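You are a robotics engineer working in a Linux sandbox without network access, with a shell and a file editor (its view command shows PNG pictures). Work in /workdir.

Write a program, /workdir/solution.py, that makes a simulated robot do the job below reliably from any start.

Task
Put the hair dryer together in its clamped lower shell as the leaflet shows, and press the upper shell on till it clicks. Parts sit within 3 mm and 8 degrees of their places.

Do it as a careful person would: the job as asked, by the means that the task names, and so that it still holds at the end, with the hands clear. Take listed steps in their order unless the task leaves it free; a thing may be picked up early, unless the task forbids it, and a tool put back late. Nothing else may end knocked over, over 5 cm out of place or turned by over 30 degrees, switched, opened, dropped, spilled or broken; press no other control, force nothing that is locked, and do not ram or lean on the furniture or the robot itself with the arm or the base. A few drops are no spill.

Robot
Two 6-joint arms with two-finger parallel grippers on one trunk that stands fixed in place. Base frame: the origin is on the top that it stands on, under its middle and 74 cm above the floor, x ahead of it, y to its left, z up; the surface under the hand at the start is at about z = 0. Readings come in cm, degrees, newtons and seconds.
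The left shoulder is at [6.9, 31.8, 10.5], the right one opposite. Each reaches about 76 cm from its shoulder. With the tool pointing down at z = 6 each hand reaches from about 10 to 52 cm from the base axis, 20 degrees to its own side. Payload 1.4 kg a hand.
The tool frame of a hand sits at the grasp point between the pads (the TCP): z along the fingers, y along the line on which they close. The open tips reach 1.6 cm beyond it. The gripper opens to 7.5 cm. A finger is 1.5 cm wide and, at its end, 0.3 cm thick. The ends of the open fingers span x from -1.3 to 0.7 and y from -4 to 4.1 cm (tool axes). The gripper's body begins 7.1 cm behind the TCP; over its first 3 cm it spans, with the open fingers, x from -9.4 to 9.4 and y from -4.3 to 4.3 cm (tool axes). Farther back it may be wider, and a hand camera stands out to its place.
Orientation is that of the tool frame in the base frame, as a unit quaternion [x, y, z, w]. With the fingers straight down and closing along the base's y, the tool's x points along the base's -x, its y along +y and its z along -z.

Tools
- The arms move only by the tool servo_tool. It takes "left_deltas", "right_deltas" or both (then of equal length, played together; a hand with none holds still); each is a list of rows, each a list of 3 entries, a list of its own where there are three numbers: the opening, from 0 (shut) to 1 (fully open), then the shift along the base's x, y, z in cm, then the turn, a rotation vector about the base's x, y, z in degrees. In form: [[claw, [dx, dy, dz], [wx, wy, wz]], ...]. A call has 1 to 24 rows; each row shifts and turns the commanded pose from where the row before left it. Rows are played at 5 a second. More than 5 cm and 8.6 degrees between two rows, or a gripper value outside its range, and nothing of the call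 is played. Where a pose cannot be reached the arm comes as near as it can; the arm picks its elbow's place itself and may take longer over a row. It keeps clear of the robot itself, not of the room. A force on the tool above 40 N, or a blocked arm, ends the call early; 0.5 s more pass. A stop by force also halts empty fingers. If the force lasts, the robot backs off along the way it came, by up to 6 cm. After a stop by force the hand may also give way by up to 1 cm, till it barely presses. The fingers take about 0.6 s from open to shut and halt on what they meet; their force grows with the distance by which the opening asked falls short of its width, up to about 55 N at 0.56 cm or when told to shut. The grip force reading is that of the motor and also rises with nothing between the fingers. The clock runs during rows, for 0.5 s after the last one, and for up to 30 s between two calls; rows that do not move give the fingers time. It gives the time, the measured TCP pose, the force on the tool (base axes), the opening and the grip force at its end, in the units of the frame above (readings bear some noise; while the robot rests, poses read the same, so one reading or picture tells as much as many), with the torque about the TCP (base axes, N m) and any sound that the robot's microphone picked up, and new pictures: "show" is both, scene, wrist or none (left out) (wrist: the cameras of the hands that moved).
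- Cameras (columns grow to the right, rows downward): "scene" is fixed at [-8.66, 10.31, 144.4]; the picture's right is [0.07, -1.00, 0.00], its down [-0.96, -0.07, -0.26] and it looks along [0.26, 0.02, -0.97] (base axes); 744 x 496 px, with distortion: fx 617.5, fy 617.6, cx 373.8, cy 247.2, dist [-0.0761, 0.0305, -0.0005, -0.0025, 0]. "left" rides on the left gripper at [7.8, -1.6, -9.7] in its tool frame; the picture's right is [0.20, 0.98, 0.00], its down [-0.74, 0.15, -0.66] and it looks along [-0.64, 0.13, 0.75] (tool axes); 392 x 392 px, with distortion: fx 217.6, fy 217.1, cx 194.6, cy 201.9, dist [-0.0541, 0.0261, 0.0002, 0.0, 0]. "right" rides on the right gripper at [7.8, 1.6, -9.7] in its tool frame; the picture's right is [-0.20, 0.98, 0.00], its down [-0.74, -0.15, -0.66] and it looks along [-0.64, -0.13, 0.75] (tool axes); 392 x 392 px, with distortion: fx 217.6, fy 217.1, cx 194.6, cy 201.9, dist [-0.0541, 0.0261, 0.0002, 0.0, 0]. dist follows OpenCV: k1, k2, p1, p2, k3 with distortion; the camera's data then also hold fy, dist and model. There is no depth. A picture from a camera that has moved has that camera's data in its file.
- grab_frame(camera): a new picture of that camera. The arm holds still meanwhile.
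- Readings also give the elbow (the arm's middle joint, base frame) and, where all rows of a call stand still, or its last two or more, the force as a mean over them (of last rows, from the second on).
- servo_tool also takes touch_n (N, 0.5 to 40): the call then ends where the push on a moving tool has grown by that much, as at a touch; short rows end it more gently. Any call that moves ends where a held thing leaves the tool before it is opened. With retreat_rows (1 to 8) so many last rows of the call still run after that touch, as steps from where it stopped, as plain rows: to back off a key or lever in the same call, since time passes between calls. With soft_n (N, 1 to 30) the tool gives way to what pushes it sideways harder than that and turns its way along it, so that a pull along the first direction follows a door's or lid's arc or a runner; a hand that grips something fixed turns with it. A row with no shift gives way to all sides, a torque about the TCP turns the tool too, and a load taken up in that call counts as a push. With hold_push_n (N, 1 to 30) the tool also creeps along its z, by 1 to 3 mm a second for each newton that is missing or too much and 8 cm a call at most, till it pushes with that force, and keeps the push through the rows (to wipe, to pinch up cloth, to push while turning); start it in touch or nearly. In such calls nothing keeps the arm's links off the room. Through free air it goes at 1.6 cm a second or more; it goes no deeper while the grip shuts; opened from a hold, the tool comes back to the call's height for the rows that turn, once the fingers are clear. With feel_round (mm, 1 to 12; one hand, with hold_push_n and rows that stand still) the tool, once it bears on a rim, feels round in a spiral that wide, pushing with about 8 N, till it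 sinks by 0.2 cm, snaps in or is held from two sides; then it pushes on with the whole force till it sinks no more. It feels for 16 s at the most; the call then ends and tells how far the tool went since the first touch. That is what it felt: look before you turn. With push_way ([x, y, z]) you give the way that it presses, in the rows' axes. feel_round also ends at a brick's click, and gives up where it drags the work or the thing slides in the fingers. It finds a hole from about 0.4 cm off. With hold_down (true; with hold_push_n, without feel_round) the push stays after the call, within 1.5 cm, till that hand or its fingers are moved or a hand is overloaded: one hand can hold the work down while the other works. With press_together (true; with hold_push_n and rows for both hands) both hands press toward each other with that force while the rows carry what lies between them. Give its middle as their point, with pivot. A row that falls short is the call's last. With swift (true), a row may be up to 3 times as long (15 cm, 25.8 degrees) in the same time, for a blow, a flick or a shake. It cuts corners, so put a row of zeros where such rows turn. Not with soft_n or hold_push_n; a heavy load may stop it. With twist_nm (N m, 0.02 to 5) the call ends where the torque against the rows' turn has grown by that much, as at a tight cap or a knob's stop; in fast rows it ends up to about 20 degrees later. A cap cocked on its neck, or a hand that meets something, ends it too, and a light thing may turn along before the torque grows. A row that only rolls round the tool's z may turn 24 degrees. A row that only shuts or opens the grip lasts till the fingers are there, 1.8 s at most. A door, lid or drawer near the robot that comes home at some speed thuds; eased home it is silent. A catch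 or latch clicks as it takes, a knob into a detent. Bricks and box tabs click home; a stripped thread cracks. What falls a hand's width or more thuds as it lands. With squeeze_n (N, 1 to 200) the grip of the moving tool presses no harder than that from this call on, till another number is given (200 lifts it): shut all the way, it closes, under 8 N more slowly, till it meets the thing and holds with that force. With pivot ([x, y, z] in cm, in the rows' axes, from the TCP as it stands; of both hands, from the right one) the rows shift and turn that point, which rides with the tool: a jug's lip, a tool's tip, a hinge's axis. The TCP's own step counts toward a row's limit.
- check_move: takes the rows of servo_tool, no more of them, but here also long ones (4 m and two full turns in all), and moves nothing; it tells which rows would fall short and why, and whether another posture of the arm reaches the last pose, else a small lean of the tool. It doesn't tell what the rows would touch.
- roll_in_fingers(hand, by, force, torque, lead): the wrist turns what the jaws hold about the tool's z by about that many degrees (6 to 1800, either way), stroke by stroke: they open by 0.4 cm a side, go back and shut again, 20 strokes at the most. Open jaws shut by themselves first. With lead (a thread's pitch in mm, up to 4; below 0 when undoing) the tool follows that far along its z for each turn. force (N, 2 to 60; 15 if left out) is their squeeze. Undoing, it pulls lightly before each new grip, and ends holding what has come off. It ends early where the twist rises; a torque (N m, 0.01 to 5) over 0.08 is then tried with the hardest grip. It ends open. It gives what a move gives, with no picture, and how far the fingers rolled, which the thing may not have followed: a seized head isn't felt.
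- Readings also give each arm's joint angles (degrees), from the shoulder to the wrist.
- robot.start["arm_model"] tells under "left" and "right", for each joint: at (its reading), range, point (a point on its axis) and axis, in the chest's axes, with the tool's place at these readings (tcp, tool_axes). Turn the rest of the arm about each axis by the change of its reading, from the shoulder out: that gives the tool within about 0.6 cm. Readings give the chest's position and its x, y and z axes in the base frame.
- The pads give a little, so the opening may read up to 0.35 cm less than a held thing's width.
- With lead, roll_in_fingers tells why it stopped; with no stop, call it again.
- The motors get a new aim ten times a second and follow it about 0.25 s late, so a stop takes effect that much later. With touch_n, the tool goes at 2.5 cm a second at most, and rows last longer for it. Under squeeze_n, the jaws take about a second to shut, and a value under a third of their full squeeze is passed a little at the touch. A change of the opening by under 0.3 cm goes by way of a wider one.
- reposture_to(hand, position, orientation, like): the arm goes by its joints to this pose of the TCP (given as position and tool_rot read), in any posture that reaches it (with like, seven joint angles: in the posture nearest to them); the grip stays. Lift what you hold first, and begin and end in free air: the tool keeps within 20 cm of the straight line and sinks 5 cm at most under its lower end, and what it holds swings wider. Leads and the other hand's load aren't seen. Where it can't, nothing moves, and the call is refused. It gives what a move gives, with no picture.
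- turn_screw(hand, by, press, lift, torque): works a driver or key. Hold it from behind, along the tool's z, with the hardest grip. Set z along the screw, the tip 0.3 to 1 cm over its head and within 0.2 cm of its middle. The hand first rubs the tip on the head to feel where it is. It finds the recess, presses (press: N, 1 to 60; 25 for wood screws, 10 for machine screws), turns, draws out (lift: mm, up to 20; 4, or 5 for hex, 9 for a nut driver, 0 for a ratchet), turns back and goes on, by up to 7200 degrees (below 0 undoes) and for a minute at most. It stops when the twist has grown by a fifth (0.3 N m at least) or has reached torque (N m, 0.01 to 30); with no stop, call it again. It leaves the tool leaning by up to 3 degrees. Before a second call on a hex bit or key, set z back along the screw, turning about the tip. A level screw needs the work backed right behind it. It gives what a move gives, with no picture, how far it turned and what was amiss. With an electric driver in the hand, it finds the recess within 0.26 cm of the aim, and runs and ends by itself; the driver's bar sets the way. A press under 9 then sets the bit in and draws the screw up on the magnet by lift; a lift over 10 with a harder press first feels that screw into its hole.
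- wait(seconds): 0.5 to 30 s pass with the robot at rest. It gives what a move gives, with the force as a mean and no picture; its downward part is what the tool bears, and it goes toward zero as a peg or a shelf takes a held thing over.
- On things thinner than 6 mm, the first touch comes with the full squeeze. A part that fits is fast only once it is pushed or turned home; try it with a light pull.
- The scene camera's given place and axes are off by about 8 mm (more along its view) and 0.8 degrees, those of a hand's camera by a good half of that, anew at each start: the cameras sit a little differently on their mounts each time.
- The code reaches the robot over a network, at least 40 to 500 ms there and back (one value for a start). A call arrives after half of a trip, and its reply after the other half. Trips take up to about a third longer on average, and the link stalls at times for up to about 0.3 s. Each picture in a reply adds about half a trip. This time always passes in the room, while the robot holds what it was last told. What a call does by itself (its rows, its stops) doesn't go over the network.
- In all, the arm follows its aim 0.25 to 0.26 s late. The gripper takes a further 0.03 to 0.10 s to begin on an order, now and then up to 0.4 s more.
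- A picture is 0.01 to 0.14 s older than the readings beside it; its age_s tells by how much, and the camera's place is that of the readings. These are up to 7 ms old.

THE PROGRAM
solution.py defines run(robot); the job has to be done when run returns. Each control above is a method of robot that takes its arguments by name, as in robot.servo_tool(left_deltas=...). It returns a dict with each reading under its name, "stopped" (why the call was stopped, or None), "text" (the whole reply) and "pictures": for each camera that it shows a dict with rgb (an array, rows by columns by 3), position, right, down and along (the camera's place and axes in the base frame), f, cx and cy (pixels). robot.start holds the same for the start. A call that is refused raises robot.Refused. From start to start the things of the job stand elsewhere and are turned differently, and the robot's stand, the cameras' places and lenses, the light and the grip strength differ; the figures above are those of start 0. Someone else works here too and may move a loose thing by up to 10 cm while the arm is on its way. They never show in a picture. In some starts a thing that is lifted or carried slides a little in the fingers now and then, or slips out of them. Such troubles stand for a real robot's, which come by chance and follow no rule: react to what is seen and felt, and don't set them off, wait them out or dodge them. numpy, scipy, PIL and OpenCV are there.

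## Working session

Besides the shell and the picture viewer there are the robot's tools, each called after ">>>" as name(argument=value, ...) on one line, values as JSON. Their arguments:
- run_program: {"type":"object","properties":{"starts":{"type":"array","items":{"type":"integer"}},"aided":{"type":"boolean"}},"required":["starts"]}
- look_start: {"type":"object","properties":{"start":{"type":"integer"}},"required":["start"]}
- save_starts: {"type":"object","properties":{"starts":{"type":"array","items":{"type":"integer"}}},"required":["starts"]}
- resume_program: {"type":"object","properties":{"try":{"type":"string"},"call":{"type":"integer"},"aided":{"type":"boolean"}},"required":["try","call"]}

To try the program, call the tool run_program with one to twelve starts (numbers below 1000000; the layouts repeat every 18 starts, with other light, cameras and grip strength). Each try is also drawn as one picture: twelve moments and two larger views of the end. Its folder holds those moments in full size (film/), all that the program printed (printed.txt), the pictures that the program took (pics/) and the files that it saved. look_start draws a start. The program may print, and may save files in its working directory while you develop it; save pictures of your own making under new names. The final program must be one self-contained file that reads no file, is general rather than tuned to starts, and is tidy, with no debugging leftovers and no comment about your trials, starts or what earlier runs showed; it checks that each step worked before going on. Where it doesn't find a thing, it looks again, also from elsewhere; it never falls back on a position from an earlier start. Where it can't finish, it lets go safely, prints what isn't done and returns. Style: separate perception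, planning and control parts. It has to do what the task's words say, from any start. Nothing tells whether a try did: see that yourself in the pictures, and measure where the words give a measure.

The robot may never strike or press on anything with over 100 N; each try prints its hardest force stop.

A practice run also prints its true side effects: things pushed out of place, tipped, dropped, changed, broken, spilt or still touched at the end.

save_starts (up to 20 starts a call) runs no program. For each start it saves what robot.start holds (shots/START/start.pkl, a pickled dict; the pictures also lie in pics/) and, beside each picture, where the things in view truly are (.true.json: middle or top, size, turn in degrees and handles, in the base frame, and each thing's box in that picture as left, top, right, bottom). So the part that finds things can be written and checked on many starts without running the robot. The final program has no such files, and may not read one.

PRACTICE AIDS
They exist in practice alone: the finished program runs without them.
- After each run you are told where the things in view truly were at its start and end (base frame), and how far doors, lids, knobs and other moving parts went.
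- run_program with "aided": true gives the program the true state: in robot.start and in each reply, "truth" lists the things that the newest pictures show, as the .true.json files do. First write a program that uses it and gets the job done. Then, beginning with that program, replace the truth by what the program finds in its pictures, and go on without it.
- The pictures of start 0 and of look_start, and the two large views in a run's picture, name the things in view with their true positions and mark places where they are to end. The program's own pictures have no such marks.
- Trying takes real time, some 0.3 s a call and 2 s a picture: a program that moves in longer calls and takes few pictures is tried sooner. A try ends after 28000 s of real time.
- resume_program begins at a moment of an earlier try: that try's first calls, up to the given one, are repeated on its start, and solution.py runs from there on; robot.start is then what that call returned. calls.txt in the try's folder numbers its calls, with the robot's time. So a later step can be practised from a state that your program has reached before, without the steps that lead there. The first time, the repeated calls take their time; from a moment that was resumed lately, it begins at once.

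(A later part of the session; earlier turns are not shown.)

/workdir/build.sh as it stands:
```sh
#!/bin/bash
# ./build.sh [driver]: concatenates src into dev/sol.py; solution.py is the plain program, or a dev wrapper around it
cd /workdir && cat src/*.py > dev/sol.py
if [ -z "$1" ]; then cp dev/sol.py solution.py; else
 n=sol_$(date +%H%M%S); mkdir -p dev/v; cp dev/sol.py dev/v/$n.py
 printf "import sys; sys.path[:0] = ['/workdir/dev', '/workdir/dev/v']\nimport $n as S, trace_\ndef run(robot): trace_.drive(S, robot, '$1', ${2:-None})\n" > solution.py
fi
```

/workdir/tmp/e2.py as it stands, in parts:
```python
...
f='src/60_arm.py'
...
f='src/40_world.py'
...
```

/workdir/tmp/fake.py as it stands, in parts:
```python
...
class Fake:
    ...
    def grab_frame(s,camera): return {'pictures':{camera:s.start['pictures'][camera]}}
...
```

View /workdir/tmp/a.png

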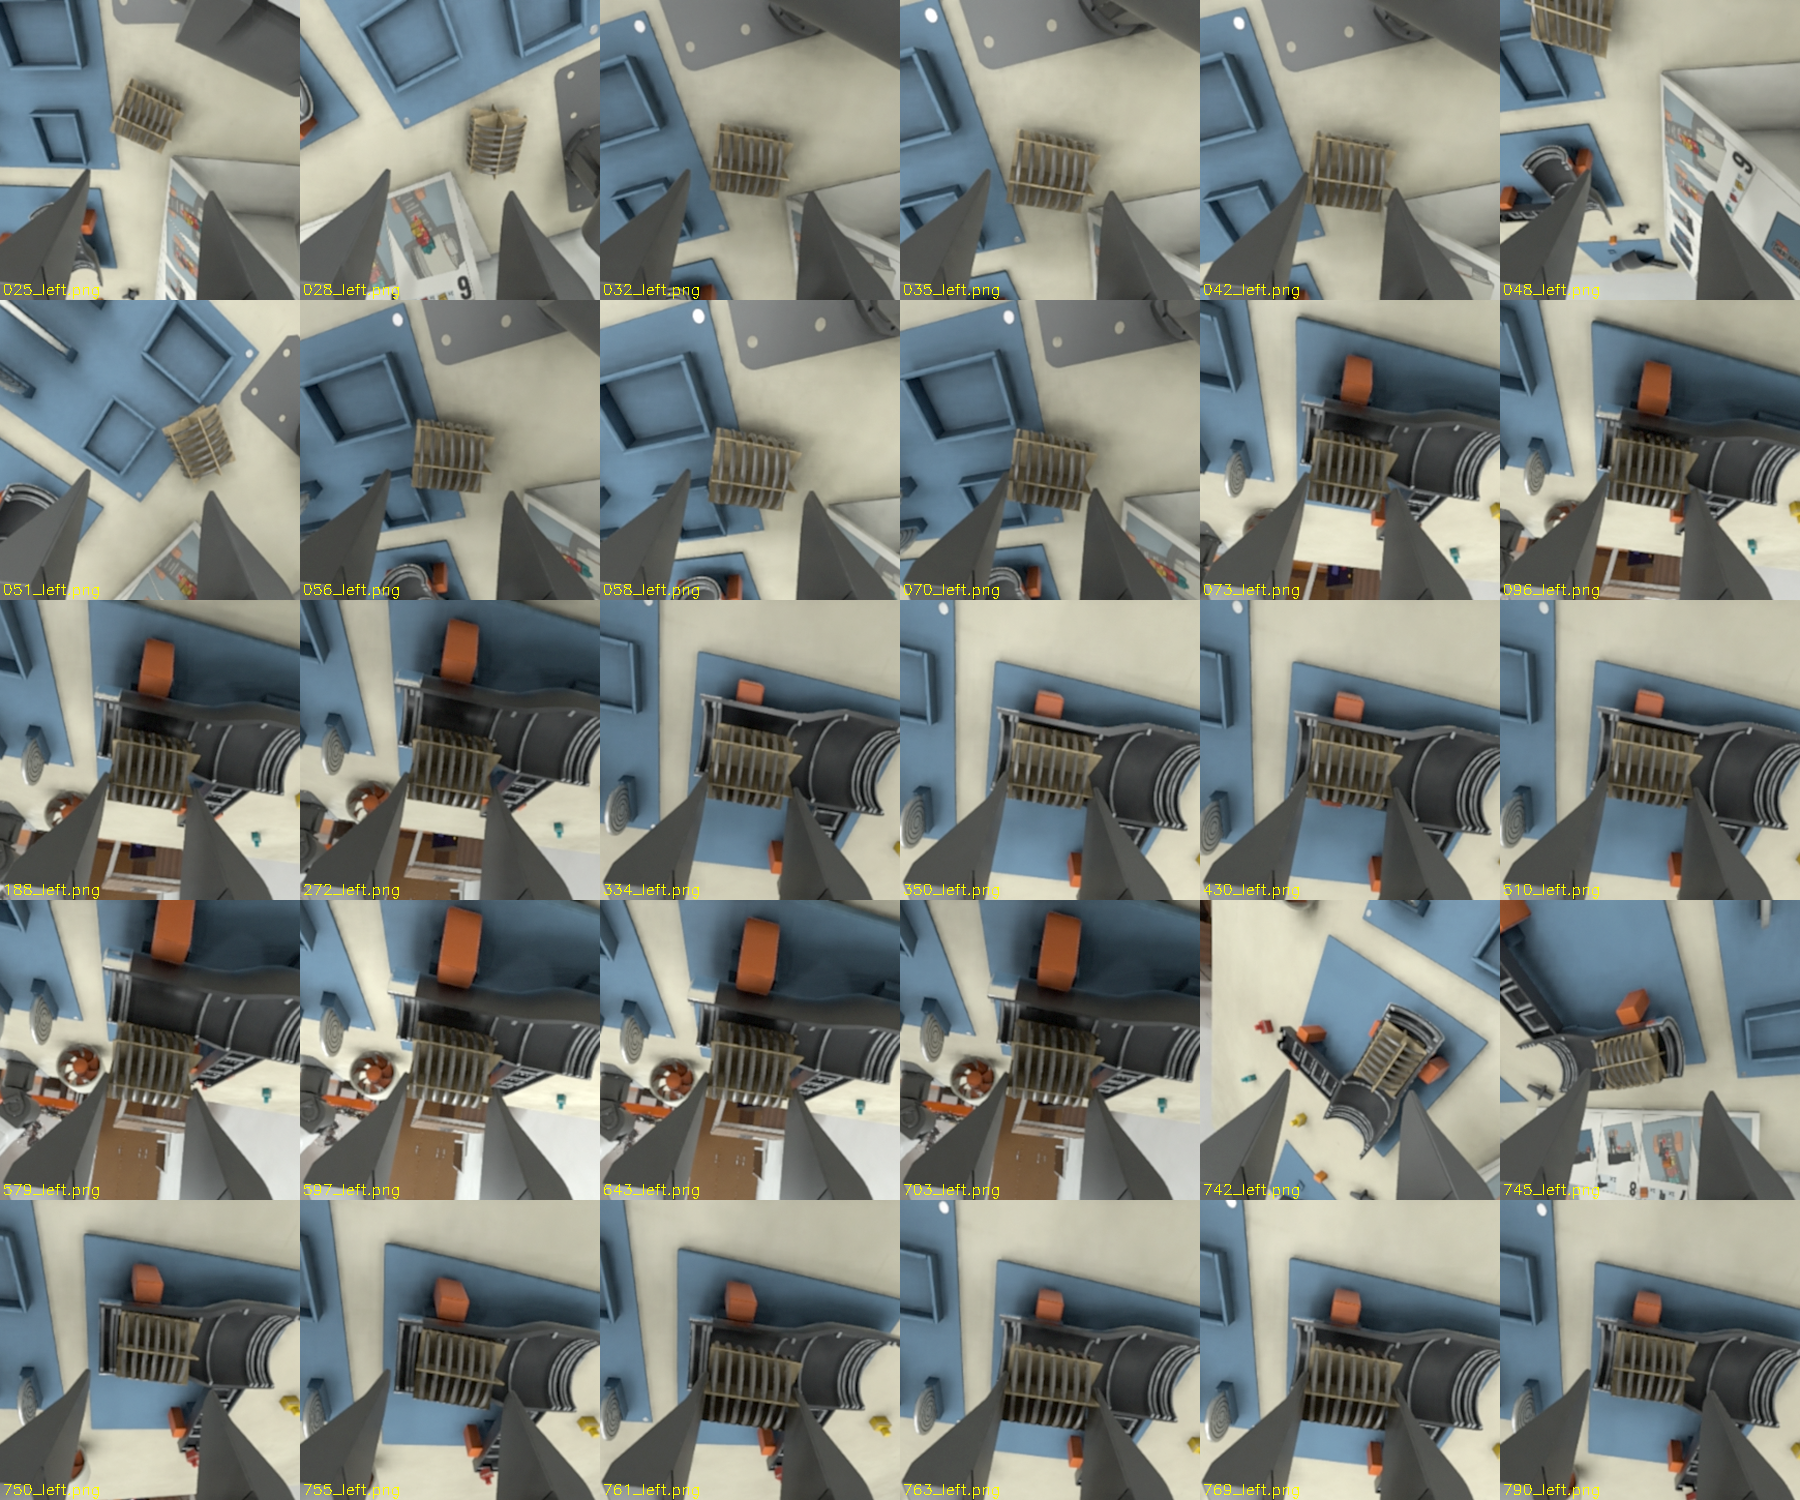

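```bash
cd /workdir && cp solution.py tmp/solution_035.py && rm -rf tmp/src_035 && cp -r src tmp/src_035 && python - <<'E'
import glob
for run,want in (('035_start135',(70,73,96,188,272,334,350,430,742,790)),('035_start136',(531,603,637,639))):
    calls=[l.split() for l in open(f'runs/{run}/calls.txt')]
    grabs=[c for c in calls if c[3]=='grab_frame']
    pics=sorted({int(f.split('/')[-1].split('_')[0]) for f in glob.glob(f'runs/{run}/pics/*.png')})[1:]
    print(run,len(grabs),len(pics),{c[3] for c in calls},[(p,g[0],g[1]) for p,g in zip(pics,grabs) if p in want])
E
sed -n '/^class Arm/,$p' src/60_arm.py; sed -n '/^def heater/,/^def fan/p' src/20_shapes.py
```

```text
035_start135 133 133 {'servo_tool', 'grab_frame'} [(70, '55', '113.8'), (73, '57', '120.1'), (96, '78', '140.2'), (188, '161', '233.2'), (272, '239', '321.5'), (334, '297', '394.0'), (350, '312', '407.8'), (430, '389', '494.0'), (742, '691', '857.8'), (790, '737', '918.2')]
035_start136 124 124 {'servo_tool', 'grab_frame'} [(531, '484', '677.5'), (603, '553', '792.2'), (637, '586', '832.6'), (639, '588', '836.7')]
class Arm:
    """Moves a hand to true poses. The bias is what the command needs on top to overcome sag and friction."""
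    BIAS_LIMIT = np.array([1., 1., 1.4, 3., 3., 3.])
    CLOSE = np.array([.01, .01, .03, .08, .08, .08])
    USUAL_LAG = np.array([.9, .9, 1.6, 2.6, 2.6, 2.6])
    TOUCH, FIRM = .7, 1.1    # a hand that lags so far behind its aim has met something, or pushes on it
    STRAIN = 18.             # so has one that feels this force

    def __init__(self, robot, world, hand):
        self.robot, self.world, self.hand = robot, world, hand
        self.command, self.bias = read_pose(robot.start, hand), np.zeros(6)
        self.claw, self.reply, self.clicked = min(world.opening[hand] / FULL_OPENING, 1.), robot.start, False

    @property
    def tool(self):
        return self.world.belief.tool(self.hand)

    @property
    def strained(self):
        return length(self.reply[f'{self.hand}_force']) > self.STRAIN

    def command_at(self, q):
        """The command that takes the joints to q, with as much of the bias as their limits allow."""
        readings = np.clip(self.world.belief.readings_at(self.hand, q), JOINT_LOW + .5, JOINT_HIGH - .5)
        plain = tool_pose(self.hand, readings)
        biased = stepped(plain, np.outer(np.linspace(1, 0, 6), self.bias))
        return biased[np.argmax(joint_room(joint_angles(self.hand, biased)) > .4)]

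    def command_for(self, T):
        q = self.world.belief.joints_for(self.hand, T)
        if joint_room(q) < -4:
            raise Setback(f'the {self.hand} hand cannot reach there')
        return self.command_at(q)

    def resync(self):
        """Take the measured pose for the commanded one, which is not known after a stop."""
        self.command, self.bias = read_pose(self.reply, self.hand), np.zeros(6)

    def send(self, commands, **options):
        """Play commanded poses. Steps that are too long for one row are split."""
        poses = [self.command]
        for command in commands:
            move = difference(poses[-1], command)
            poses += line(poses[-1], command, 2.5) if length(move[:3]) > 4.8 or length(move[3:]) > 8.4 else [command]
        for first in range(0, len(poses) - 1, 24):
            part = np.array(poses[first:first + 25])
            rows = [[self.claw, step[:3].tolist(), step[3:].tolist()] for step in difference(part[:-1], part[1:])]
            self.reply = self.robot.servo_tool(**{f'{self.hand}_deltas': rows}, show='none', **options)
            self.world.read(self.reply)
            self.clicked |= any(word in str(self.reply.get('heard')) for word in ('snap', 'click'))
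            self.command = part[-1]
            if self.reply['stopped'] or 'out of reach' in self.reply['text']:
                self.resync()
                raise Setback(self.reply['stopped'] or f'the {self.hand} hand fell short')

    def set_opening(self, opening, **options):
        self.claw = float(np.clip(opening / FULL_OPENING, 0, 1))
        self.send([self.command] * 2, **options)

    def look(self):
        return self.world.picture(self.hand, self.robot.grab_frame(camera=self.hand)['pictures'][self.hand])

    def travel(self, q, opening=None):
        """Go to a posture by a clear path. An empty hand takes on a new opening on the way."""
        widest = max(self.world.opening[self.hand], opening or 0)
        path = Space(self.world, self.hand, widest).path(self.world.belief.joints(self.hand), q)
        if path is None:
            raise NoWay(f'no clear path for the {self.hand} hand')
        if opening is not None:
            self.claw = min(opening / FULL_OPENING, 1.)
        commands = []
        for posture in path[1:]:
            self.bias *= .8
            commands.append(self.command_at(posture))
        self.send(commands + commands[-1:])
        if (abs(difference(self.command, read_pose(self.reply, self.hand))) > self.USUAL_LAG).any():
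            self.send([self.command] * 3)
            if (abs(difference(self.command, read_pose(self.reply, self.hand))) > self.USUAL_LAG).any():
                self.resync()
                self.send([self.command_at(q)] * 2)

    def glide(self, goal, step=.7):
        """Go to a pose in a straight line."""
        self.send([self.command_for(T) for T in line(self.tool, goal, step)])

    def draw_out(self):
        """Lift the fingers out of a place where they have no room to open."""
        if Space(self.world, self.hand, FULL_OPENING).gaps(self.world.belief.joints(self.hand)[None])[0] < 0:
            self.glide(raised(self.tool, HOVER), .5)

    def height_over(self, goal):
        return self.tool[2, 3] - goal[2, 3]

    def correct(self, goal, upward=True):
        """Add to the bias from what is missing to the goal."""
        error = difference(self.tool, goal)
        error -= np.clip(error, -self.CLOSE, self.CLOSE)
        error[2] = error[2] if upward else min(error[2], 0)
        self.bias = np.clip(self.bias + .6 * error, -self.BIAS_LIMIT, self.BIAS_LIMIT)

    def settle(self, goal, sideways, upward=.2, tries=6):
        """Go to a pose and work off the remaining error."""
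        self.glide(goal)
        for _ in range(tries):
            error = difference(self.tool, goal)
            if length(error[:2]) < sideways and abs(error[2]) < upward and length(error[3:]) < 1 or self.strained:
                break
            self.correct(goal)
            self.send([self.command_for(goal)])

    def line_up(self, goal, height, sideways):
        """Come down in short steps to that height over a pose. No joint turns back, so friction stays the same."""
        aim = shift(z=self.height_over(goal)) @ goal
        self.send([self.command_for(aim)])
        for _ in range(12):
            error, left = difference(self.tool, goal), self.height_over(goal)
            if left < height + .12 and length(error[:2]) < sideways and length(error[3:]) < .5 or self.strained:
                break
            self.correct(aim, upward=False)
            aim = shift(z=np.clip(height, left - .3, left)) @ goal
            self.send([self.command_for(aim)])

    def lower(self, goal, sideways=.3, lag=TOUCH):
        """Go down in short steps, each once the hand is on the line to a pose, till something holds it up."""
        aim, waited = self.height_over(goal), 0
        while aim > -2.5 and self.height_over(goal) - aim < lag and not self.strained:
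            self.correct(shift(z=self.height_over(goal)) @ goal)
            astray = length(difference(self.tool, goal)[:2]) > sideways and self.height_over(goal) > .4
            waited = waited + 1 if astray and waited < 2 else 0
            aim -= 0 if waited else .3
            self.send([self.command_for(shift(z=aim) @ goal)])

    def straddle(self, goal):
        """Set the open fingers down round a flat thing that barely fits between them. One goes first and nudges it."""
        closing, tip = unit(goal[:3, 1] * [1, 1, 0]), apply(goal, [0, FULL_OPENING / 2, TIP])

        def beside(out, roll):
            return twist(np.r_[tip + out * closing, roll * DEG * np.cross([0, 0, 1], closing)]) @ shift(*-tip) @ goal
        self.line_up(beside(.5, 5), .7, .1)
        self.lower(beside(.5, 5), .1)
        level = shift(z=self.height_over(beside(.5, 5)))
        self.settle(level @ beside(-.4, 5), .08)
        self.glide(level @ beside(-.4, 0), .2)
        self.lower(level @ beside(-.4, 0), .1)

    def wriggle(self, goal, size):
        """Circle round the line to a pose under a light push."""
        centre = self.command_for(shift(z=self.height_over(goal) - .4) @ goal)
        angle = np.arange(23) * .9
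        radius = size * np.minimum(np.minimum(angle / 4, 1), (angle[-1] - angle) / 9)
        steps = np.c_[np.cos(angle), np.sin(angle), 0 * angle, 0 * angle, 0 * angle, 3 * np.sin(.6 * angle)]
        self.send(list(stepped(centre, steps * radius[:, None])))

    def push(self, goal, depth):
        """Aim that far below the present height, on the line down to a pose."""
        self.send(line(self.command, self.command_for(shift(z=self.height_over(goal) - depth) @ goal), .2))
def heater():
    fins = [solid for angle in (30, 90, 150)
            for solid in moved(ry(angle), box(around(2.6), around(2.7), around(.04), 'tan'))]
    turns = np.linspace(-3.5, 3.5, 85)
    angle = 2 * np.pi * turns - 1.57
    wire = [np.c_[(2.45 + out) * np.sin(angle), .689 * turns + along, (2.45 + out) * np.cos(angle)]
            for out, along in ((.12, 0), (0, .12), (-.12, 0), (0, -.12))]
    rests = [shift(z=2.6) @ ry(roll) for roll in range(0, 180, 30)] + [shift(z=2.7) @ rx(90)]
    pinches = Pinch(shift(), 5.4, (.7,)), Pinch(rz(90), 5.2, (-.9,), 3)
    return Thing('heater coil', Mesh(fins + [loft(np.stack(wire, 1), 'wire')]), [drum(2.6, around(2.7))], rests,
                 shift(0, 8.235, BEDDED_Z), 1.3, pinches, reversible=True, round=True, clarity=.6, sure=.68)


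def fan():
```

```bash
cd /workdir && cat > solution.py <<'E'
import pickle
def run(robot):
    s = robot.start
    for k in ('left_position', 'left_tool_rot', 'left_force', 'left_opening', 'left_joint angles'): print(k, s.get(k))
    r = robot.grab_frame(camera='left')
    pickle.dump((dict(s), dict(r)), open('state.pkl', 'wb'))
    print([t for t in r.get('truth', []) if any(n in str(t) for n in ('heater', 'capacitor'))])
E
sed -n 79,162p runs/035_start135/calls.txt | awk '{d=$2-p; p=$2; if (d>3) printf "%s(%.1f) ", $1, d}'
```

```text
79(141.6) 110(5.4) 120(5.3) 130(5.3) 
```

>>> resume_program(try="035_start135", call=100, aided=true)

```text
start 135: the program ran to its end; ended at 162 s after 1 calls; force stops 0; side effects: dry heater is still touched; picture: runs/036_start135/film.png
truly, at the start (base frame, cm): nozzle grille middle [21.0, 1.5, 3.0], turned 0.0 degrees; lint filter middle [16.0, 2.5, 4.1], turned 0.0 degrees; intake grille middle [11.0, 2.5, 4.1], turned 0.0 degrees; heater coil middle [16.4, 22.8, 2.6], turned 65.0 degrees; fan motor middle [23.1, -13.4, 3.6], turned 96.0 degrees; cool-air button middle [59.3, -17.2, 1.6], turned -42.0 degrees; heat switch middle [44.9, -14.9, 1.6], turned -133.0 degrees; speed switch middle [55.3, 0.0, 1.6], turned 4.0 degrees; capacitor middle [62.3, 9.7, 1.1], turned 115.0 degrees; cord sleeve middle [56.5, 17.9, 1.2], turned 39.0 degrees; upper dryer shell middle [84.9, 15.0, 2.2], turned 136.0 degrees; leaflet middle [43.3, 33.8, 13.3], turned -3.0 degrees
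truly, at the end (base frame, cm): nozzle grille middle [21.0, 1.5, 3.0], turned 0.0 degrees; lint filter middle [16.0, 2.5, 4.1], turned 0.0 degrees; intake grille middle [11.0, 2.5, 4.1], turned 0.0 degrees; heater coil middle [32.5, 10.5, 5.2], turned -1.0 degrees; fan motor middle [23.1, -13.4, 3.6], turned 96.0 degrees; cool-air button middle [59.3, -17.2, 1.6], turned -42.0 degrees; heat switch middle [44.9, -14.9, 1.6], turned -133.0 degrees; speed switch middle [55.3, 0.0, 1.6], turned 4.0 degrees; capacitor middle [62.3, 9.7, 1.1], turned 115.0 degrees; cord sleeve middle [56.5, 17.9, 1.2], turned 39.0 degrees; upper dryer shell middle [84.9, 15.0, 2.2], turned 136.0 degrees; leaflet middle [43.3, 33.8, 13.3], turned -3.0 degrees
left_position [32.55, 11.75, 8.77]
left_tool_rot [0.699, 0.678, -0.156, 0.165]
left_force [-4.4, 8.0, 8.4]
left_opening 5.31
left_joint angles [29.4, 3.4, 0.0, 109.6, 53.2, 67.5, -59.7]
[{'name': 'heater coil', 'centre': [32.5, 10.5, 5.2], 'size': [5.4, 5.2, 5.2], 'yaw': -1.0, 'tilt': 31, 'foot_top_z': [1.6, 8.9]}, {'name': 'capacitor', 'centre': [62.3, 9.7, 1.1], 'size': [1.8, 1.1, 2.1], 'yaw': 115.0, 'tilt': 0, 'foot_top_z': [0.0, 2.1]}]
```

>>> resume_program(try="035_start136", call=553, aided=true)

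```text
start 136: the program ran to its end; ended at 793 s after 1 calls; force stops 0; side effects: none; picture: runs/037_start136/film.png
truly, at the start (base frame, cm): nozzle grille middle [26.5, 44.0, 3.0], turned -90.0 degrees; lint filter middle [27.5, 49.0, 4.1], turned -90.0 degrees; intake grille middle [27.5, 54.0, 4.1], turned -90.0 degrees; heater coil middle [12.1, 46.7, 2.6], turned -170.0 degrees; fan motor middle [30.1, 64.2, 3.6], turned -117.0 degrees; cool-air button middle [20.2, 15.9, 1.6], turned 132.0 degrees; speed switch middle [40.7, 8.8, 1.6], turned 62.0 degrees; capacitor middle [31.9, -23.8, 1.4], turned -20.0 degrees; cord sleeve middle [16.8, -20.2, 1.2], turned 153.0 degrees; upper dryer shell middle [54.6, -13.0, 2.1], turned 99.0 degrees; leaflet middle [57.5, 23.4, 13.3], turned -91.0 degrees
truly, at the end (base frame, cm): nozzle grille middle [35.5, 36.3, 5.1], turned -90.0 degrees; lint filter middle [35.5, 21.4, 5.1], turned -90.0 degrees; intake grille middle [35.5, 20.2, 5.2], turned -90.0 degrees; heater coil middle [35.5, 32.5, 5.2], turned -90.0 degrees; fan motor middle [35.5, 25.2, 5.1], turned -90.0 degrees; cool-air button middle [29.9, 24.4, 5.5], turned 89.0 degrees; heat switch middle [27.6, 24.4, 5.5], turned 90.0 degrees; speed switch middle [25.3, 24.4, 5.5], turned 90.0 degrees; capacitor middle [22.5, 24.5, 5.5], turned 180.0 degrees; cord sleeve middle [19.2, 24.3, 5.2], turned -90.0 degrees; upper dryer shell middle [54.6, -13.0, 2.1], turned 99.0 degrees; leaflet middle [57.5, 23.4, 13.3], turned -91.0 degrees
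left_position [24.24, 19.71, 14.95]
left_tool_rot [-0.413, 0.89, 0.065, 0.18]
left_force [0.0, 0.1, 0.1]
left_opening 7.52
left_joint angles [35.2, -16.4, 0.0, 112.0, 80.3, 111.7, 84.2]
[{'name': 'heater coil', 'centre': [35.5, 32.5, 5.2], 'size': [5.4, 5.2, 5.2], 'yaw': -90.0, 'tilt': 0, 'foot_top_z': [2.5, 7.8]}, {'name': 'capacitor', 'centre': [22.5, 24.5, 5.5], 'size': [1.8, 1.1, 2.1], 'yaw': 180.0, 'tilt': 90, 'foot_top_z': [4.5, 6.4]}]
```

>>> resume_program(try="035_start136", call=586, aided=true)

```text
start 136: the program ran to its end; ended at 833 s after 1 calls; force stops 0; side effects: none; picture: runs/038_start136/film.png
truly, at the start (base frame, cm): nozzle grille middle [26.5, 44.0, 3.0], turned -90.0 degrees; lint filter middle [27.5, 49.0, 4.1], turned -90.0 degrees; intake grille middle [27.5, 54.0, 4.1], turned -90.0 degrees; heater coil middle [12.1, 46.7, 2.6], turned -170.0 degrees; fan motor middle [30.1, 64.2, 3.6], turned -117.0 degrees; cool-air button middle [20.2, 15.9, 1.6], turned 132.0 degrees; speed switch middle [40.7, 8.8, 1.6], turned 62.0 degrees; capacitor middle [31.9, -23.8, 1.4], turned -20.0 degrees; cord sleeve middle [16.8, -20.2, 1.2], turned 153.0 degrees; upper dryer shell middle [54.6, -13.0, 2.1], turned 99.0 degrees; leaflet middle [57.5, 23.4, 13.3], turned -91.0 degrees
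truly, at the end (base frame, cm): nozzle grille middle [35.5, 36.3, 5.1], turned -90.0 degrees; lint filter middle [35.5, 21.4, 5.1], turned -90.0 degrees; heater coil middle [35.5, 32.5, 5.2], turned -90.0 degrees; fan motor middle [35.5, 25.2, 5.1], turned -90.0 degrees; cool-air button middle [29.9, 24.4, 5.5], turned 89.0 degrees; heat switch middle [27.6, 24.4, 5.5], turned 90.0 degrees; speed switch middle [25.3, 24.4, 5.5], turned 90.0 degrees; capacitor middle [22.6, 24.4, 5.5], turned -180.0 degrees; cord sleeve middle [19.2, 24.3, 5.2], turned -90.0 degrees; upper dryer shell middle [54.6, -13.0, 2.1], turned 99.0 degrees; leaflet middle [57.5, 23.4, 13.3], turned -91.0 degrees
left_position [22.4, 24.52, 10.28]
left_tool_rot [-0.002, 0.997, 0.001, -0.082]
left_force [-0.5, -0.5, -0.3]
left_opening 4.0
left_joint angles [13.2, -3.7, 0.0, 115.6, 77.3, 88.0, 13.3]
[{'name': 'heater coil', 'centre': [35.5, 32.5, 5.2], 'size': [5.4, 5.2, 5.2], 'yaw': -90.0, 'tilt': 0, 'foot_top_z': [2.5, 7.8]}, {'name': 'capacitor', 'centre': [22.6, 24.4, 5.5], 'size': [1.8, 1.1, 2.1], 'yaw': -180.0, 'tilt': 90, 'foot_top_z': [4.5, 6.4]}]
```

```bash
cd /workdir && ./build.sh && cmp solution.py tmp/solution_035.py && echo restored; ls runs | tail -4
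```

```text
restored
035_start139
036_start135
037_start136
038_start136
```

```bash
cd /workdir && sed -n '/^class Pinch/,/^def table_plate\|^DISCS/p' src/20_shapes.py | head -95; sed -n '/^def capacitor/,/^def upper_shell/p' src/20_shapes.py; grep -n "POCKETS =" -A3 src/20_shapes.py; sed -n '/^def askew/,/^def /p;/^def box_rests/,/^def /p' src/20_shapes.py
```

```text
class Pinch:
    """A way to hold a part: the fingers close along the y of T, and their tips stop one of `standoffs` short of it.
    They lean about that axis, which lies `corner` from the middle of their width."""
    T: np.ndarray
    width: float
    standoffs: tuple
    cost: float = 0.
    corner: float = 0.
    inside: bool = False     # one finger reaches into the part


@dataclass(eq=False)
class Thing:
    name: str
    mesh: Mesh
    blocks: list
    rests: list = field(default_factory=lambda: [shift()])   # the ways it can lie on the table, the usual one first
    seat: np.ndarray = None      # its place in the dryer
    entry: float = 0.            # how far above its place it first meets the lower shell
    pinches: tuple = ()
    props: list = field(default_factory=list)                # the ways it can lean on something
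    brinks: list = field(default_factory=list)               # poses from which it settles into its usual rest
    reversible: bool = False     # it also fits turned by 180 degrees about z
    round: bool = False          # it also fits rolled about y
    lookalike: bool = False      # it looks much the same when turned by 180 degrees about z, but does not fit so
    mimic: np.ndarray = None     # a turn between two of its rests that only its width tells
    clarity: float = .82         # how well its mesh agrees with a good picture of it
    sure: float = .85            # the quality of a fit that leaves no doubt

    def middle(self, T):
        return apply(T, self.mesh.middle)

    @cached_property
    def twins(self):
        """The turns that make no difference to the part, and what each costs."""
        yaw, roll = grid((0, 180)[:1 + self.reversible], np.arange(-180, 180, 10) if self.round else (0,)).T
        return rz(yaw) @ ry(roll), abs(roll) / 100 + self.round * yaw / 60

    def rest_near(self, T):
        """The way of lying on the table that is most like a pose."""
        axes = [1] if self.round else [0, 1, 2]
        return min(self.rests, key=lambda rest: round(length((rest - T)[2, axes]) / .7))

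    def as_felt(self, grip, width, opening):
        """A grip and its width, put right by the opening at which the fingers have stopped."""
        if self.mimic is not None:
            turned = min(self.mimic @ grip, inv(self.mimic) @ grip, key=lambda T: sum(self.rests)[2] @ T[:, 2])
            other = np.ptp(apply(inv(turned), self.mesh.vertices)[:, 1])
            if abs(other - PADS_GIVE - opening) < abs(width - PADS_GIVE - opening) - .05:
                return turned, other
        return grip, width

    def skew(self, grip):
        """The angle by which a grip is askew on a small part, which may then swivel between the pads."""
        return 0. if self.round or self.mesh.radius > 3 else np.degrees(np.arccos(min(abs(grip[:3, 1]).max(), 1)))

    def misfit(self, T):
        """Distance and angle between a pose in the dryer's frame and the part's place."""
        off = inv(self.seat) @ T
        ways = (off, off @ rz(180))[:1 + self.reversible]
        cosine = max(way[1, 1] if self.round else (np.trace(way) - 2) / 2 for way in ways)
        return length((T - self.seat)[:3, 3] * [1, 1, .75]), np.degrees(np.arccos(np.clip(cosine, -1, 1)))


def gripper_mesh(hand, opening):
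    side = 1 if hand == 'left' else -1
    fingers = [loft([rectangle((back, front), (s * (opening / 2 + inner), s * (opening / 2 + outer)), z)
                     for z, back, front, inner, outer in FINGER], 'grey') for s in (-1, 1)]
    carriage = np.array([opening / 2 - 3.5, opening / 2 + 2.4])
    return Mesh(fingers, [box((-9.4, .9), around(4.3), (-10, -7.1), 'dark'),
                          box((-1.5, .7), side * carriage, (-7.2, -6.1), 'dark'),
                          box((-9.4, -6.5), -side * carriage, (-7.2, -6.1), 'dark')])


AXIS_Z, BEDDED_Z, FLOOR_Z, PLATE_Z, TRAY_Z = 5.27, 5.18, 4.05, .6, .3
BARREL = [(-5.01, 4.01), (2.3, 4.01), (4.95, 3.05), (6.5, 2.98), (11.1, 2.98)]
NOZZLE = [(11.1, 2.98), (12.5, 2.98)]
HANDLE_END, HANDLE_HALF, HANDLE_WALL = -16.63, 1.8, .255
POCKETS = {'cool-air button': (-5.62, .755, 1.162), 'heat switch': (-7.93, .755, 1.162),
           'speed switch': (-10.24, .755, 1.162), 'capacitor': (-12.76, .61, .957)}
CLAMPS = [limits for s in (-1, 1) for limits in (((-14.02, -12.09), (s * 1.89, s * 3.17), (PLATE_Z, 4.45)),
                                                 ((s * 2.85, s * 4.15), (8.29, 9.99), (PLATE_Z, 3.99)))]
NESTS = [(10.5, -3.5, 2.17, 2.78, 1.68), (11.45, 5.93, 3., 2.1, 2.2)]
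DISCS = {'nozzle grille': (shift(-1, -5, 3), 2.56, 11.845, 'metal'),
def capacitor():
    body = around(.55), around(.9), around(1.05)
    pinches = Pinch(shift(), 1.8, (.35, -.3)), Pinch(rz(90), 1.1, (.2, -.4), .6), *askew(shift(), (1.1, 1.8), .2, (25,))
    return Thing('capacitor', Mesh([box(*body, 'amber')], spacing=.15), [block(*body)],
                 box_rests(*np.transpose(body))[:5], shift(POCKETS['capacitor'][0], 0, FLOOR_Z + 1.05), .65,
                 pinches, reversible=True)


def sleeve():
    flange = around(.245), around(1.08), around(1.18)
    stubs = moved(rz(-90), rod([(-2.6, .42), (-1.08, .6), (2.01, .6)], 'grey', 16))
    rests = [shift(z=z + .02 * bool(tip)) @ ry(tip) @ rx(roll)
             for roll, z in ((0, 1.18), (90, 1.08)) for tip in (0, 16, -16)]
    pinches = (Pinch(shift(), 2.16, (.45, .15, -.4)), Pinch(rx(90), 2.36, (.15,), 1.),
               Pinch(shift(-.3) @ rz(90), 4.6, (-.45, -.15), 1.5),
               Pinch(ry(16) @ shift(-.3, 0, -.35) @ rz(90), 4.7, (-.45, -.2), 4.),
               *askew(shift(), (.49, 2.16), .15, (25,)))
    return Thing('cord sleeve', Mesh([box(*flange, 'grey'), *stubs], spacing=.15),
                 [block(*flange), drum(.6, (-2.6, 2.)).placed(rz(-90))], rests,
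                 shift(-16.03, 0, FLOOR_Z + 1.18), 1.2, pinches,
                 brinks=[shift(z=1.53) @ rx(roll) for roll in (-25, 25)], lookalike=True, mimic=rx(90))


def upper_shell():
218:POCKETS = {'cool-air button': (-5.62, .755, 1.162), 'heat switch': (-7.93, .755, 1.162),
219-           'speed switch': (-10.24, .755, 1.162), 'capacitor': (-12.76, .61, .957)}
220-CLAMPS = [limits for s in (-1, 1) for limits in (((-14.02, -12.09), (s * 1.89, s * 3.17), (PLATE_Z, 4.45)),
221-                                                 ((s * 2.85, s * 4.15), (8.29, 9.99), (PLATE_Z, 3.99)))]
def box_rests(low, high):
    """Lying on each of a box's faces, upright first."""
    corners = grid(*zip(low, high))
    return [shift(z=-apply(R, corners)[:, 2].min()) @ R for R in (rx(0), ry(90), ry(-90), rx(90), rx(-90), rx(180))]


def askew(T, size, standoff, yaws):
def askew(T, size, standoff, yaws):
    """Pinches across the corners of a box, for places where the hand cannot be set square to it."""
    return [Pinch(T @ rz(side * yaw), size[0] * np.sin(yaw * DEG) + size[1] * np.cos(yaw * DEG), (standoff,), 4.)
            for yaw in yaws for side in (-1, 1)]


def heater():
```

```bash
cd /workdir && sed -n '/# ---- fitting/,$p' src/40_world.py
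```

```text
    # ---- fitting

    def calibrate(self, picture):
        """Find how a hand's camera sits from the fingers in its picture."""
        def relation(x):
            return inv(self.belief.local((picture.camera, 'mount'), x))
        T, spread = self.belief.predict(relation)
        rough = fit_colours(picture, picture.gripper, [], T, spread, self.rng)[1]
        fit = fit_edges(picture, picture.gripper, [], rough, T, spread)
        if fit and fit.edges > .5:
            self.belief.absorb(relation, fit.T, fit.information, fit.pull)
        return bool(fit and fit.edges > .5)

    def relation(self, picture, thing):
        return lambda x: inv(self.belief.camera(picture.camera, x)) @ self.belief.body(thing.name, x)

    def fit(self, picture, thing, T, spread):
        others = self.beside(picture, thing, T)
        rough = fit_colours(picture, thing.mesh, others, T, spread, self.rng)[1]
        return rated_fit(picture, thing, others, rough, T, spread)

    def track(self, picture, thing, leeway=None):
        """Refine a known thing's pose from a picture. With a leeway, also try whether it has moved by that much."""
        with self.at(picture):
            relation = self.relation(picture, thing)
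            T, spread = self.belief.predict(relation)
            fit = self.fit(picture, thing, T, spread)
            if leeway:
                wide = self.fit(picture, thing, T, spread + self.belief.spread(thing.name, leeway))
                lifted = wide and self.holder(thing) and (picture.pose @ (wide.T - T))[2, 3] > -.1
                if wide and wide.quality > max(self.GOOD, (fit.quality if fit else 0) + (.3 if lifted else .1)):
                    self.belief.loosen(thing.name, leeway)
                    fit = wide
            if not fit or fit.quality < self.GOOD or fit.size < 8:
                return None
            self.belief.absorb(relation, fit.T, fit.information, fit.pull)
        if thing in self.evidence:
            self.evidence[thing] += self.direction(picture, thing)
        return fit

    def bears_out(self, picture, part):
        """Tell whether a picture leaves no doubt that a part is where it is believed to be."""
        fit = self.track(picture, part)
        return bool(fit and fit.quality > part.sure)

    def direction(self, picture, part):
        """The area in a picture that speaks for a part's direction, less that which speaks for the opposite one."""
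        with self.at(picture):
            T = inv(picture.pose) @ self.pose(part)
            others = self.beside(picture, part, T)
        step = part.mesh.radius / 25
        points = T[:3, 3] + np.insert(grid(*[np.arange(-32, 33) * step] * 2), 2, 0, 1)
        points = points[picture.shows(points)]
        column, row = (picture.lens.project(points) + .5).astype(int).T
        own, opposite = (cast(points / points[:, 2:], [(part.mesh, T @ rz(yaw)), *others], picture.pose[2, :3])[2]
                         for yaw in (0, 180))
        return (picture.paints[own, row, column] / 255 - picture.paints[opposite, row, column] / 255).sum() * step ** 2

    def guesses(self, picture, thing, poses, sigmas, count):
        """Quality and base pose of the best fits from some poses, the best first."""
        matches = []
        with self.at(picture):
            camera, doubt = self.belief.predict(partial(self.belief.camera, picture.camera))
            for T in poses:
                seen = inv(camera) @ T
                carry = adjoint(inv(seen))
                spread, others = covariance(T, sigmas) + carry @ doubt @ carry.T, self.beside(picture, thing, seen)
                matches.append((*fit_colours(picture, thing.mesh, others, seen, spread, self.rng),
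                                seen, spread, others))
            fits = [rated_fit(picture, thing, others, found, seen, spread)
                    for _, found, seen, spread, others in sorted(matches, key=lambda match: -match[0])[:count]]
        return sorted([(fit.quality, camera @ fit.T, fit) for fit in fits if fit and fit.size > 8],
                      key=lambda guess: -guess[0])

    def adopt(self, picture, thing, T, fit, sigmas):
        self.put(thing, T, sigmas)
        with self.at(picture):
            self.belief.absorb(self.relation(picture, thing), fit.T, fit.information, fit.pull)

    def best_pictures(self, pictures, thing, T, least=1.):
        """Those of the pictures that show a thing at T, the best first."""
        merits = []
        for picture in pictures:
            P = apply(inv(picture.pose) @ T, thinned(thing.mesh.points, 100))
            shown = picture.shows(P) & (P[:, 1] < (0 if picture.gripper else np.inf))
            merits.append(shown.mean() ** 2 * picture.lens.focal[0] / length(P).mean())
        return [pictures[k] for k in np.argsort(merits)[::-1] if merits[k] > least]

    def locate_fixed(self, thing, likeness=None, hints=()):
        """Find the fixture, the rack or the leaflet in the survey."""
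        likeness, found = likeness or thing, []
        matches = self.top_view(self.survey).matches(likeness, shift(), np.ones(TopView.CELLS.shape[:2], bool), 3)
        for T in [T for _, T in matches] + list(hints):
            for picture in self.best_pictures(self.survey, thing, T)[:2]:
                found += [(*guess, picture)
                          for guess in self.guesses(picture, likeness, [T], [2, 2, .03, .05, .05, 4], 1)]
        if found:
            quality, T, fit, picture = max(found, key=lambda guess: guess[0])
            if quality > self.GOOD:
                self.adopt(picture, thing, upright(T, 0.), fit, [4, 4, .03, .05, .05, 6])

    def study_survey(self):
        """Find the fixed things that are still missing, and with them the room."""
        if LOWER_SHELL not in self.known:
            self.locate_fixed(LOWER_SHELL)
        if RACK not in self.known:
            self.locate_fixed(RACK, FULL_RACK)
            for part in DISC_PARTS * (RACK in self.known):
                self.tie(part, RACK, DISCS[part.name][0], [.1, .1, .05, 2, .1, 1])
        if LEAFLET not in self.known:
            behind = [upright(self.pose(LOWER_SHELL), 0) @ shift(11, y)
                      for y in (-4, 0, 4) if LOWER_SHELL in self.known]
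            self.locate_fixed(LEAFLET, hints=behind)
        self.map_room()

    def remoteness(self, T):
        """How much it speaks against a find that it is far from the dryer."""
        return max(length((T - self.pose(LOWER_SHELL))[:2, 3]) - 55, 0) / 60

    def candidates(self, part, rests, pictures, near=None):
        """Places where a loose part may lie, by all the pictures together and by the last one alone."""
        cells = np.insert(TopView.CELLS, 2, .3, -1)
        barred = STAND + ([BEHIND_LEAFLET.placed(self.pose(LEAFLET))] if LEAFLET in self.known else [])
        allowed = np.min([area.distance(cells) for area in barred] + [self.inland], 0) > min(part.mesh.radius / 2, 3)
        if near is not None:
            allowed &= length(TopView.CELLS - near[:2]) < 13 + part.mesh.radius / 2
        places = []
        for group in [pictures] + [pictures[-1:]] * (len(pictures) > 1):
            view = self.top_view(group)
            matches = [(score - self.remoteness(T), T)
                       for rest in rests for score, T in view.matches(part, rest, allowed, 3)]
            matches.sort(key=lambda match: -match[0])
            places += distinct([part.middle(T) for score, T in matches if score > max(.1, .6 * matches[0][0])])[:3]
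        return distinct(places + ([] if near is None else [near]))

    def strays(self, part, picture):
        """Places on the known things where a picture shows a part's colours instead of theirs."""
        step, own = 3, np.unique(part.mesh.paints)
        columns, rows = (np.arange(0, size, step) for size in picture.lens.size)
        uv = grid(columns, rows)
        with self.at(picture):
            rays, bodies = picture.lens.rays(uv), self.bodies(picture, part)
            depth, owner, paint, _ = cast(rays, bodies, picture.pose[2, :3])
        on = np.isin(owner, [k for k, (mesh, _) in enumerate(bodies) if mesh not in (picture.gripper, LEAFLET.mesh)])
        points = rays * np.where(on, depth, 0)[:, None]
        alien = PAINT_TONES[own] @ PAINT_TONES[paint].T == 0
        shown = (picture.paints[own][:, ::step, ::step].swapaxes(1, 2).reshape(len(own), -1) / 255 * alien).max(0)
        marked = np.flatnonzero(picture.shows(points) & (shown > .5))
        area, places = np.square(step * depth[marked] / picture.lens.focal[0]), []
        together = length(rays[marked, None] - rays[marked]) * depth[marked, None] < part.mesh.radius
        while len(places) < 2 and len(marked) and (together @ area).max() > .25 * part.mesh.radius ** 2:
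            group = together[(together @ area).argmax()]
            middle = rays[marked[group]].mean(0) * (np.percentile(depth[marked[group]], 25) - part.mesh.radius / 3)
            places.append(apply(picture.pose, middle))
            area = area * ~group
        return places

    def sunk(self, part, T):
        """The share of a part at T that would lie below the top of the table, the fixture or the rack's holders."""
        points, eye = apply(T, thinned(part.mesh.points, 60)), shift(*T[:2, 3], FAR) @ DOWN
        P = apply(inv(eye), points)
        solid = [LOWER_SHELL] + [RACK] * (RACK in self.known and part not in DISC_PARTS)
        bodies = [(thing.mesh, inv(eye) @ self.pose(thing)) for thing in solid]
        tops = np.clip(FAR - cast(P / P[:, 2:], bodies, np.zeros(3))[0], 0, part.seat[2, 3] - .5)
        return np.mean(points[:, 2] < tops - .4)

    def borrowed(self, part, T):
        """How much it speaks against a disc at T that it may be the face of another."""
        rim = apply(T, thinned(part.mesh.points, 60))
        others = [other for other in DISC_PARTS if part in DISC_PARTS and other in self.known and other is not part]
        return sum(.3 * np.mean(other.blocks[0].placed(self.pose(other)).distance(rim) < .6) for other in others)

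    def best_guess(self, pictures, part, poses, sigmas):
        """The best fit from some poses: its quality in all pictures, the pose it came from, its fit to the first."""
        best = 0., None, None
        for quality, T, fit in self.guesses(pictures[0], part, poses, sigmas,
                                            max(5, len(poses) // 8))[:3 + len(poses) // 50]:
            others = [self.guesses(picture, part, [T], [.3, .3, .2, 1, 1, 3], 1) for picture in pictures[1:]]
            quality = np.mean([quality] + [guess[0][0] if guess else quality - .15 for guess in others])
            quality -= self.sunk(part, T) + self.borrowed(part, T) + self.remoteness(T)
            if quality > best[0]:
                start = min(poses, key=lambda pose: length(difference(pose, T)[3:]))
                best = quality, shift(*(T - start)[:2, 3]) @ start, fit
        return best

    def lying(self, part, xy, rests):
        """Poses in which a part may lie at a place, and how far it may be from one of them."""
        z, even = self.support(xy, min(part.mesh.radius, 4 if part in DISC_PARTS else 2.5))
        poses = [shift(*(xy - part.middle(rz(yaw) @ rest)[:2]), z) @ rz(yaw) @ rest
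                 for rest in rests for yaw in np.arange(0, 180 if part.reversible and not part.round else 360, 30)]
        tilt = min(6, 20 / part.mesh.radius)
        return poses, [.6, .6, *([.05, 1, 1] if even and part is not UPPER_SHELL else [.3, tilt, tilt]),
                       12, 12 * part.round]

    def caught(self, part, place):
        """The same for a part that may be caught on something in any way."""
        turns = Rotation.concatenate([Rotation.create_group('I') * Rotation.random(random_state=self.rng)
                                      for _ in range(3)])
        return list(pose(turns, place - turns.apply(part.mesh.middle))), [.5, .5, .5, 12, 12, 12, 0]

    def hypotheses(self, part, pictures, near, hints):
        """Groups of poses to try for a part, the likely ones first: bonus, poses and how far it may be from them."""
        places = self.candidates(part, part.rests[:1], pictures, near)
        for place in places:
            yield -.03, *self.lying(part, place[:2], part.rests[:1])
        for T in hints:
            yield 0., [T], [.4, .4, .3, 5, 5, 5, 12 * part.round]
        if unusual := part.rests[1:] + part.props:
            places = distinct(self.candidates(part, unusual, pictures, near) + places)
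            for place in places:
                yield -.07, *self.lying(part, place[:2], unusual)
        if near is not None:
            places = [place for picture in pictures[-2:] for place in self.strays(part, picture)] + [
                place for place in places if not self.support(place[:2], part.mesh.radius)[1]]
            for place in distinct([place for place in places if length(place - near) < 15])[:3]:
                yield -.12, *self.caught(part, place)

    def recognise(self, part, pictures, near=None, hints=()):
        """Look for a loose part in some pictures and take it in. Hints are poses in which it may well be.
        Gives the quality of the find, or 0."""
        self.forget(part)
        best = self.GOOD,
        for bonus, poses, sigmas in self.hypotheses(part, pictures, near, hints):
            if chosen := self.best_pictures(pictures, part, poses[0])[:2]:
                quality, T, fit = self.best_guess(chosen, part, poses, sigmas)
                if quality + bonus > best[0]:
                    best = quality + bonus, chosen, T, fit, np.multiply(sigmas, [6, 6, 1, 1, 1, 2.5, 1])
            if best[0] > part.sure + .1:
                break
        if len(best) == 1:
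            return 0.
        quality, (first, *others), *guess = best
        self.adopt(first, part, *guess)
        for picture in others:
            self.track(picture, part)
        return quality

    def turn_round(self, part):
        """Take a part to be turned end for end."""
        self.put(part, self.belief.local(part.name) @ rz(180), [.5, .5, .2, 3, 3, 5], self.holder(part))
        self.evidence[part] *= -1

    def settle_direction(self, part, pictures, earlier):
        """Turn a part round if the pictures, or sure earlier poses, say so. Tells whether they leave no doubt.
        Every later picture of it adds to the evidence."""
        if not part.lookalike:
            return True
        evidence = sum(self.direction(picture, part) for picture in pictures)
        for T, (yaw, weight) in product(earlier, ((0, 2), (180, -2))):
            change = difference(T, self.pose(part) @ rz(yaw))
            evidence += weight * (length(change[:3]) < 1.5 and length(change[3:]) < 35)
        self.evidence[part] = evidence
        if evidence < 0:
            self.turn_round(part)
            for picture in pictures:
                self.track(picture, part)
        return abs(evidence) > 1

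    def touch_down(self, part, z):
        """Take in that a held part has come to rest with its origin at that height."""
        T = shift(z=z - self.pose(part)[2, 3]) @ self.pose(part)
        self.belief.absorb(partial(self.belief.body, part.name), T, inv(covariance(T, [50, 50, .1, 500, 500, 500])))
```

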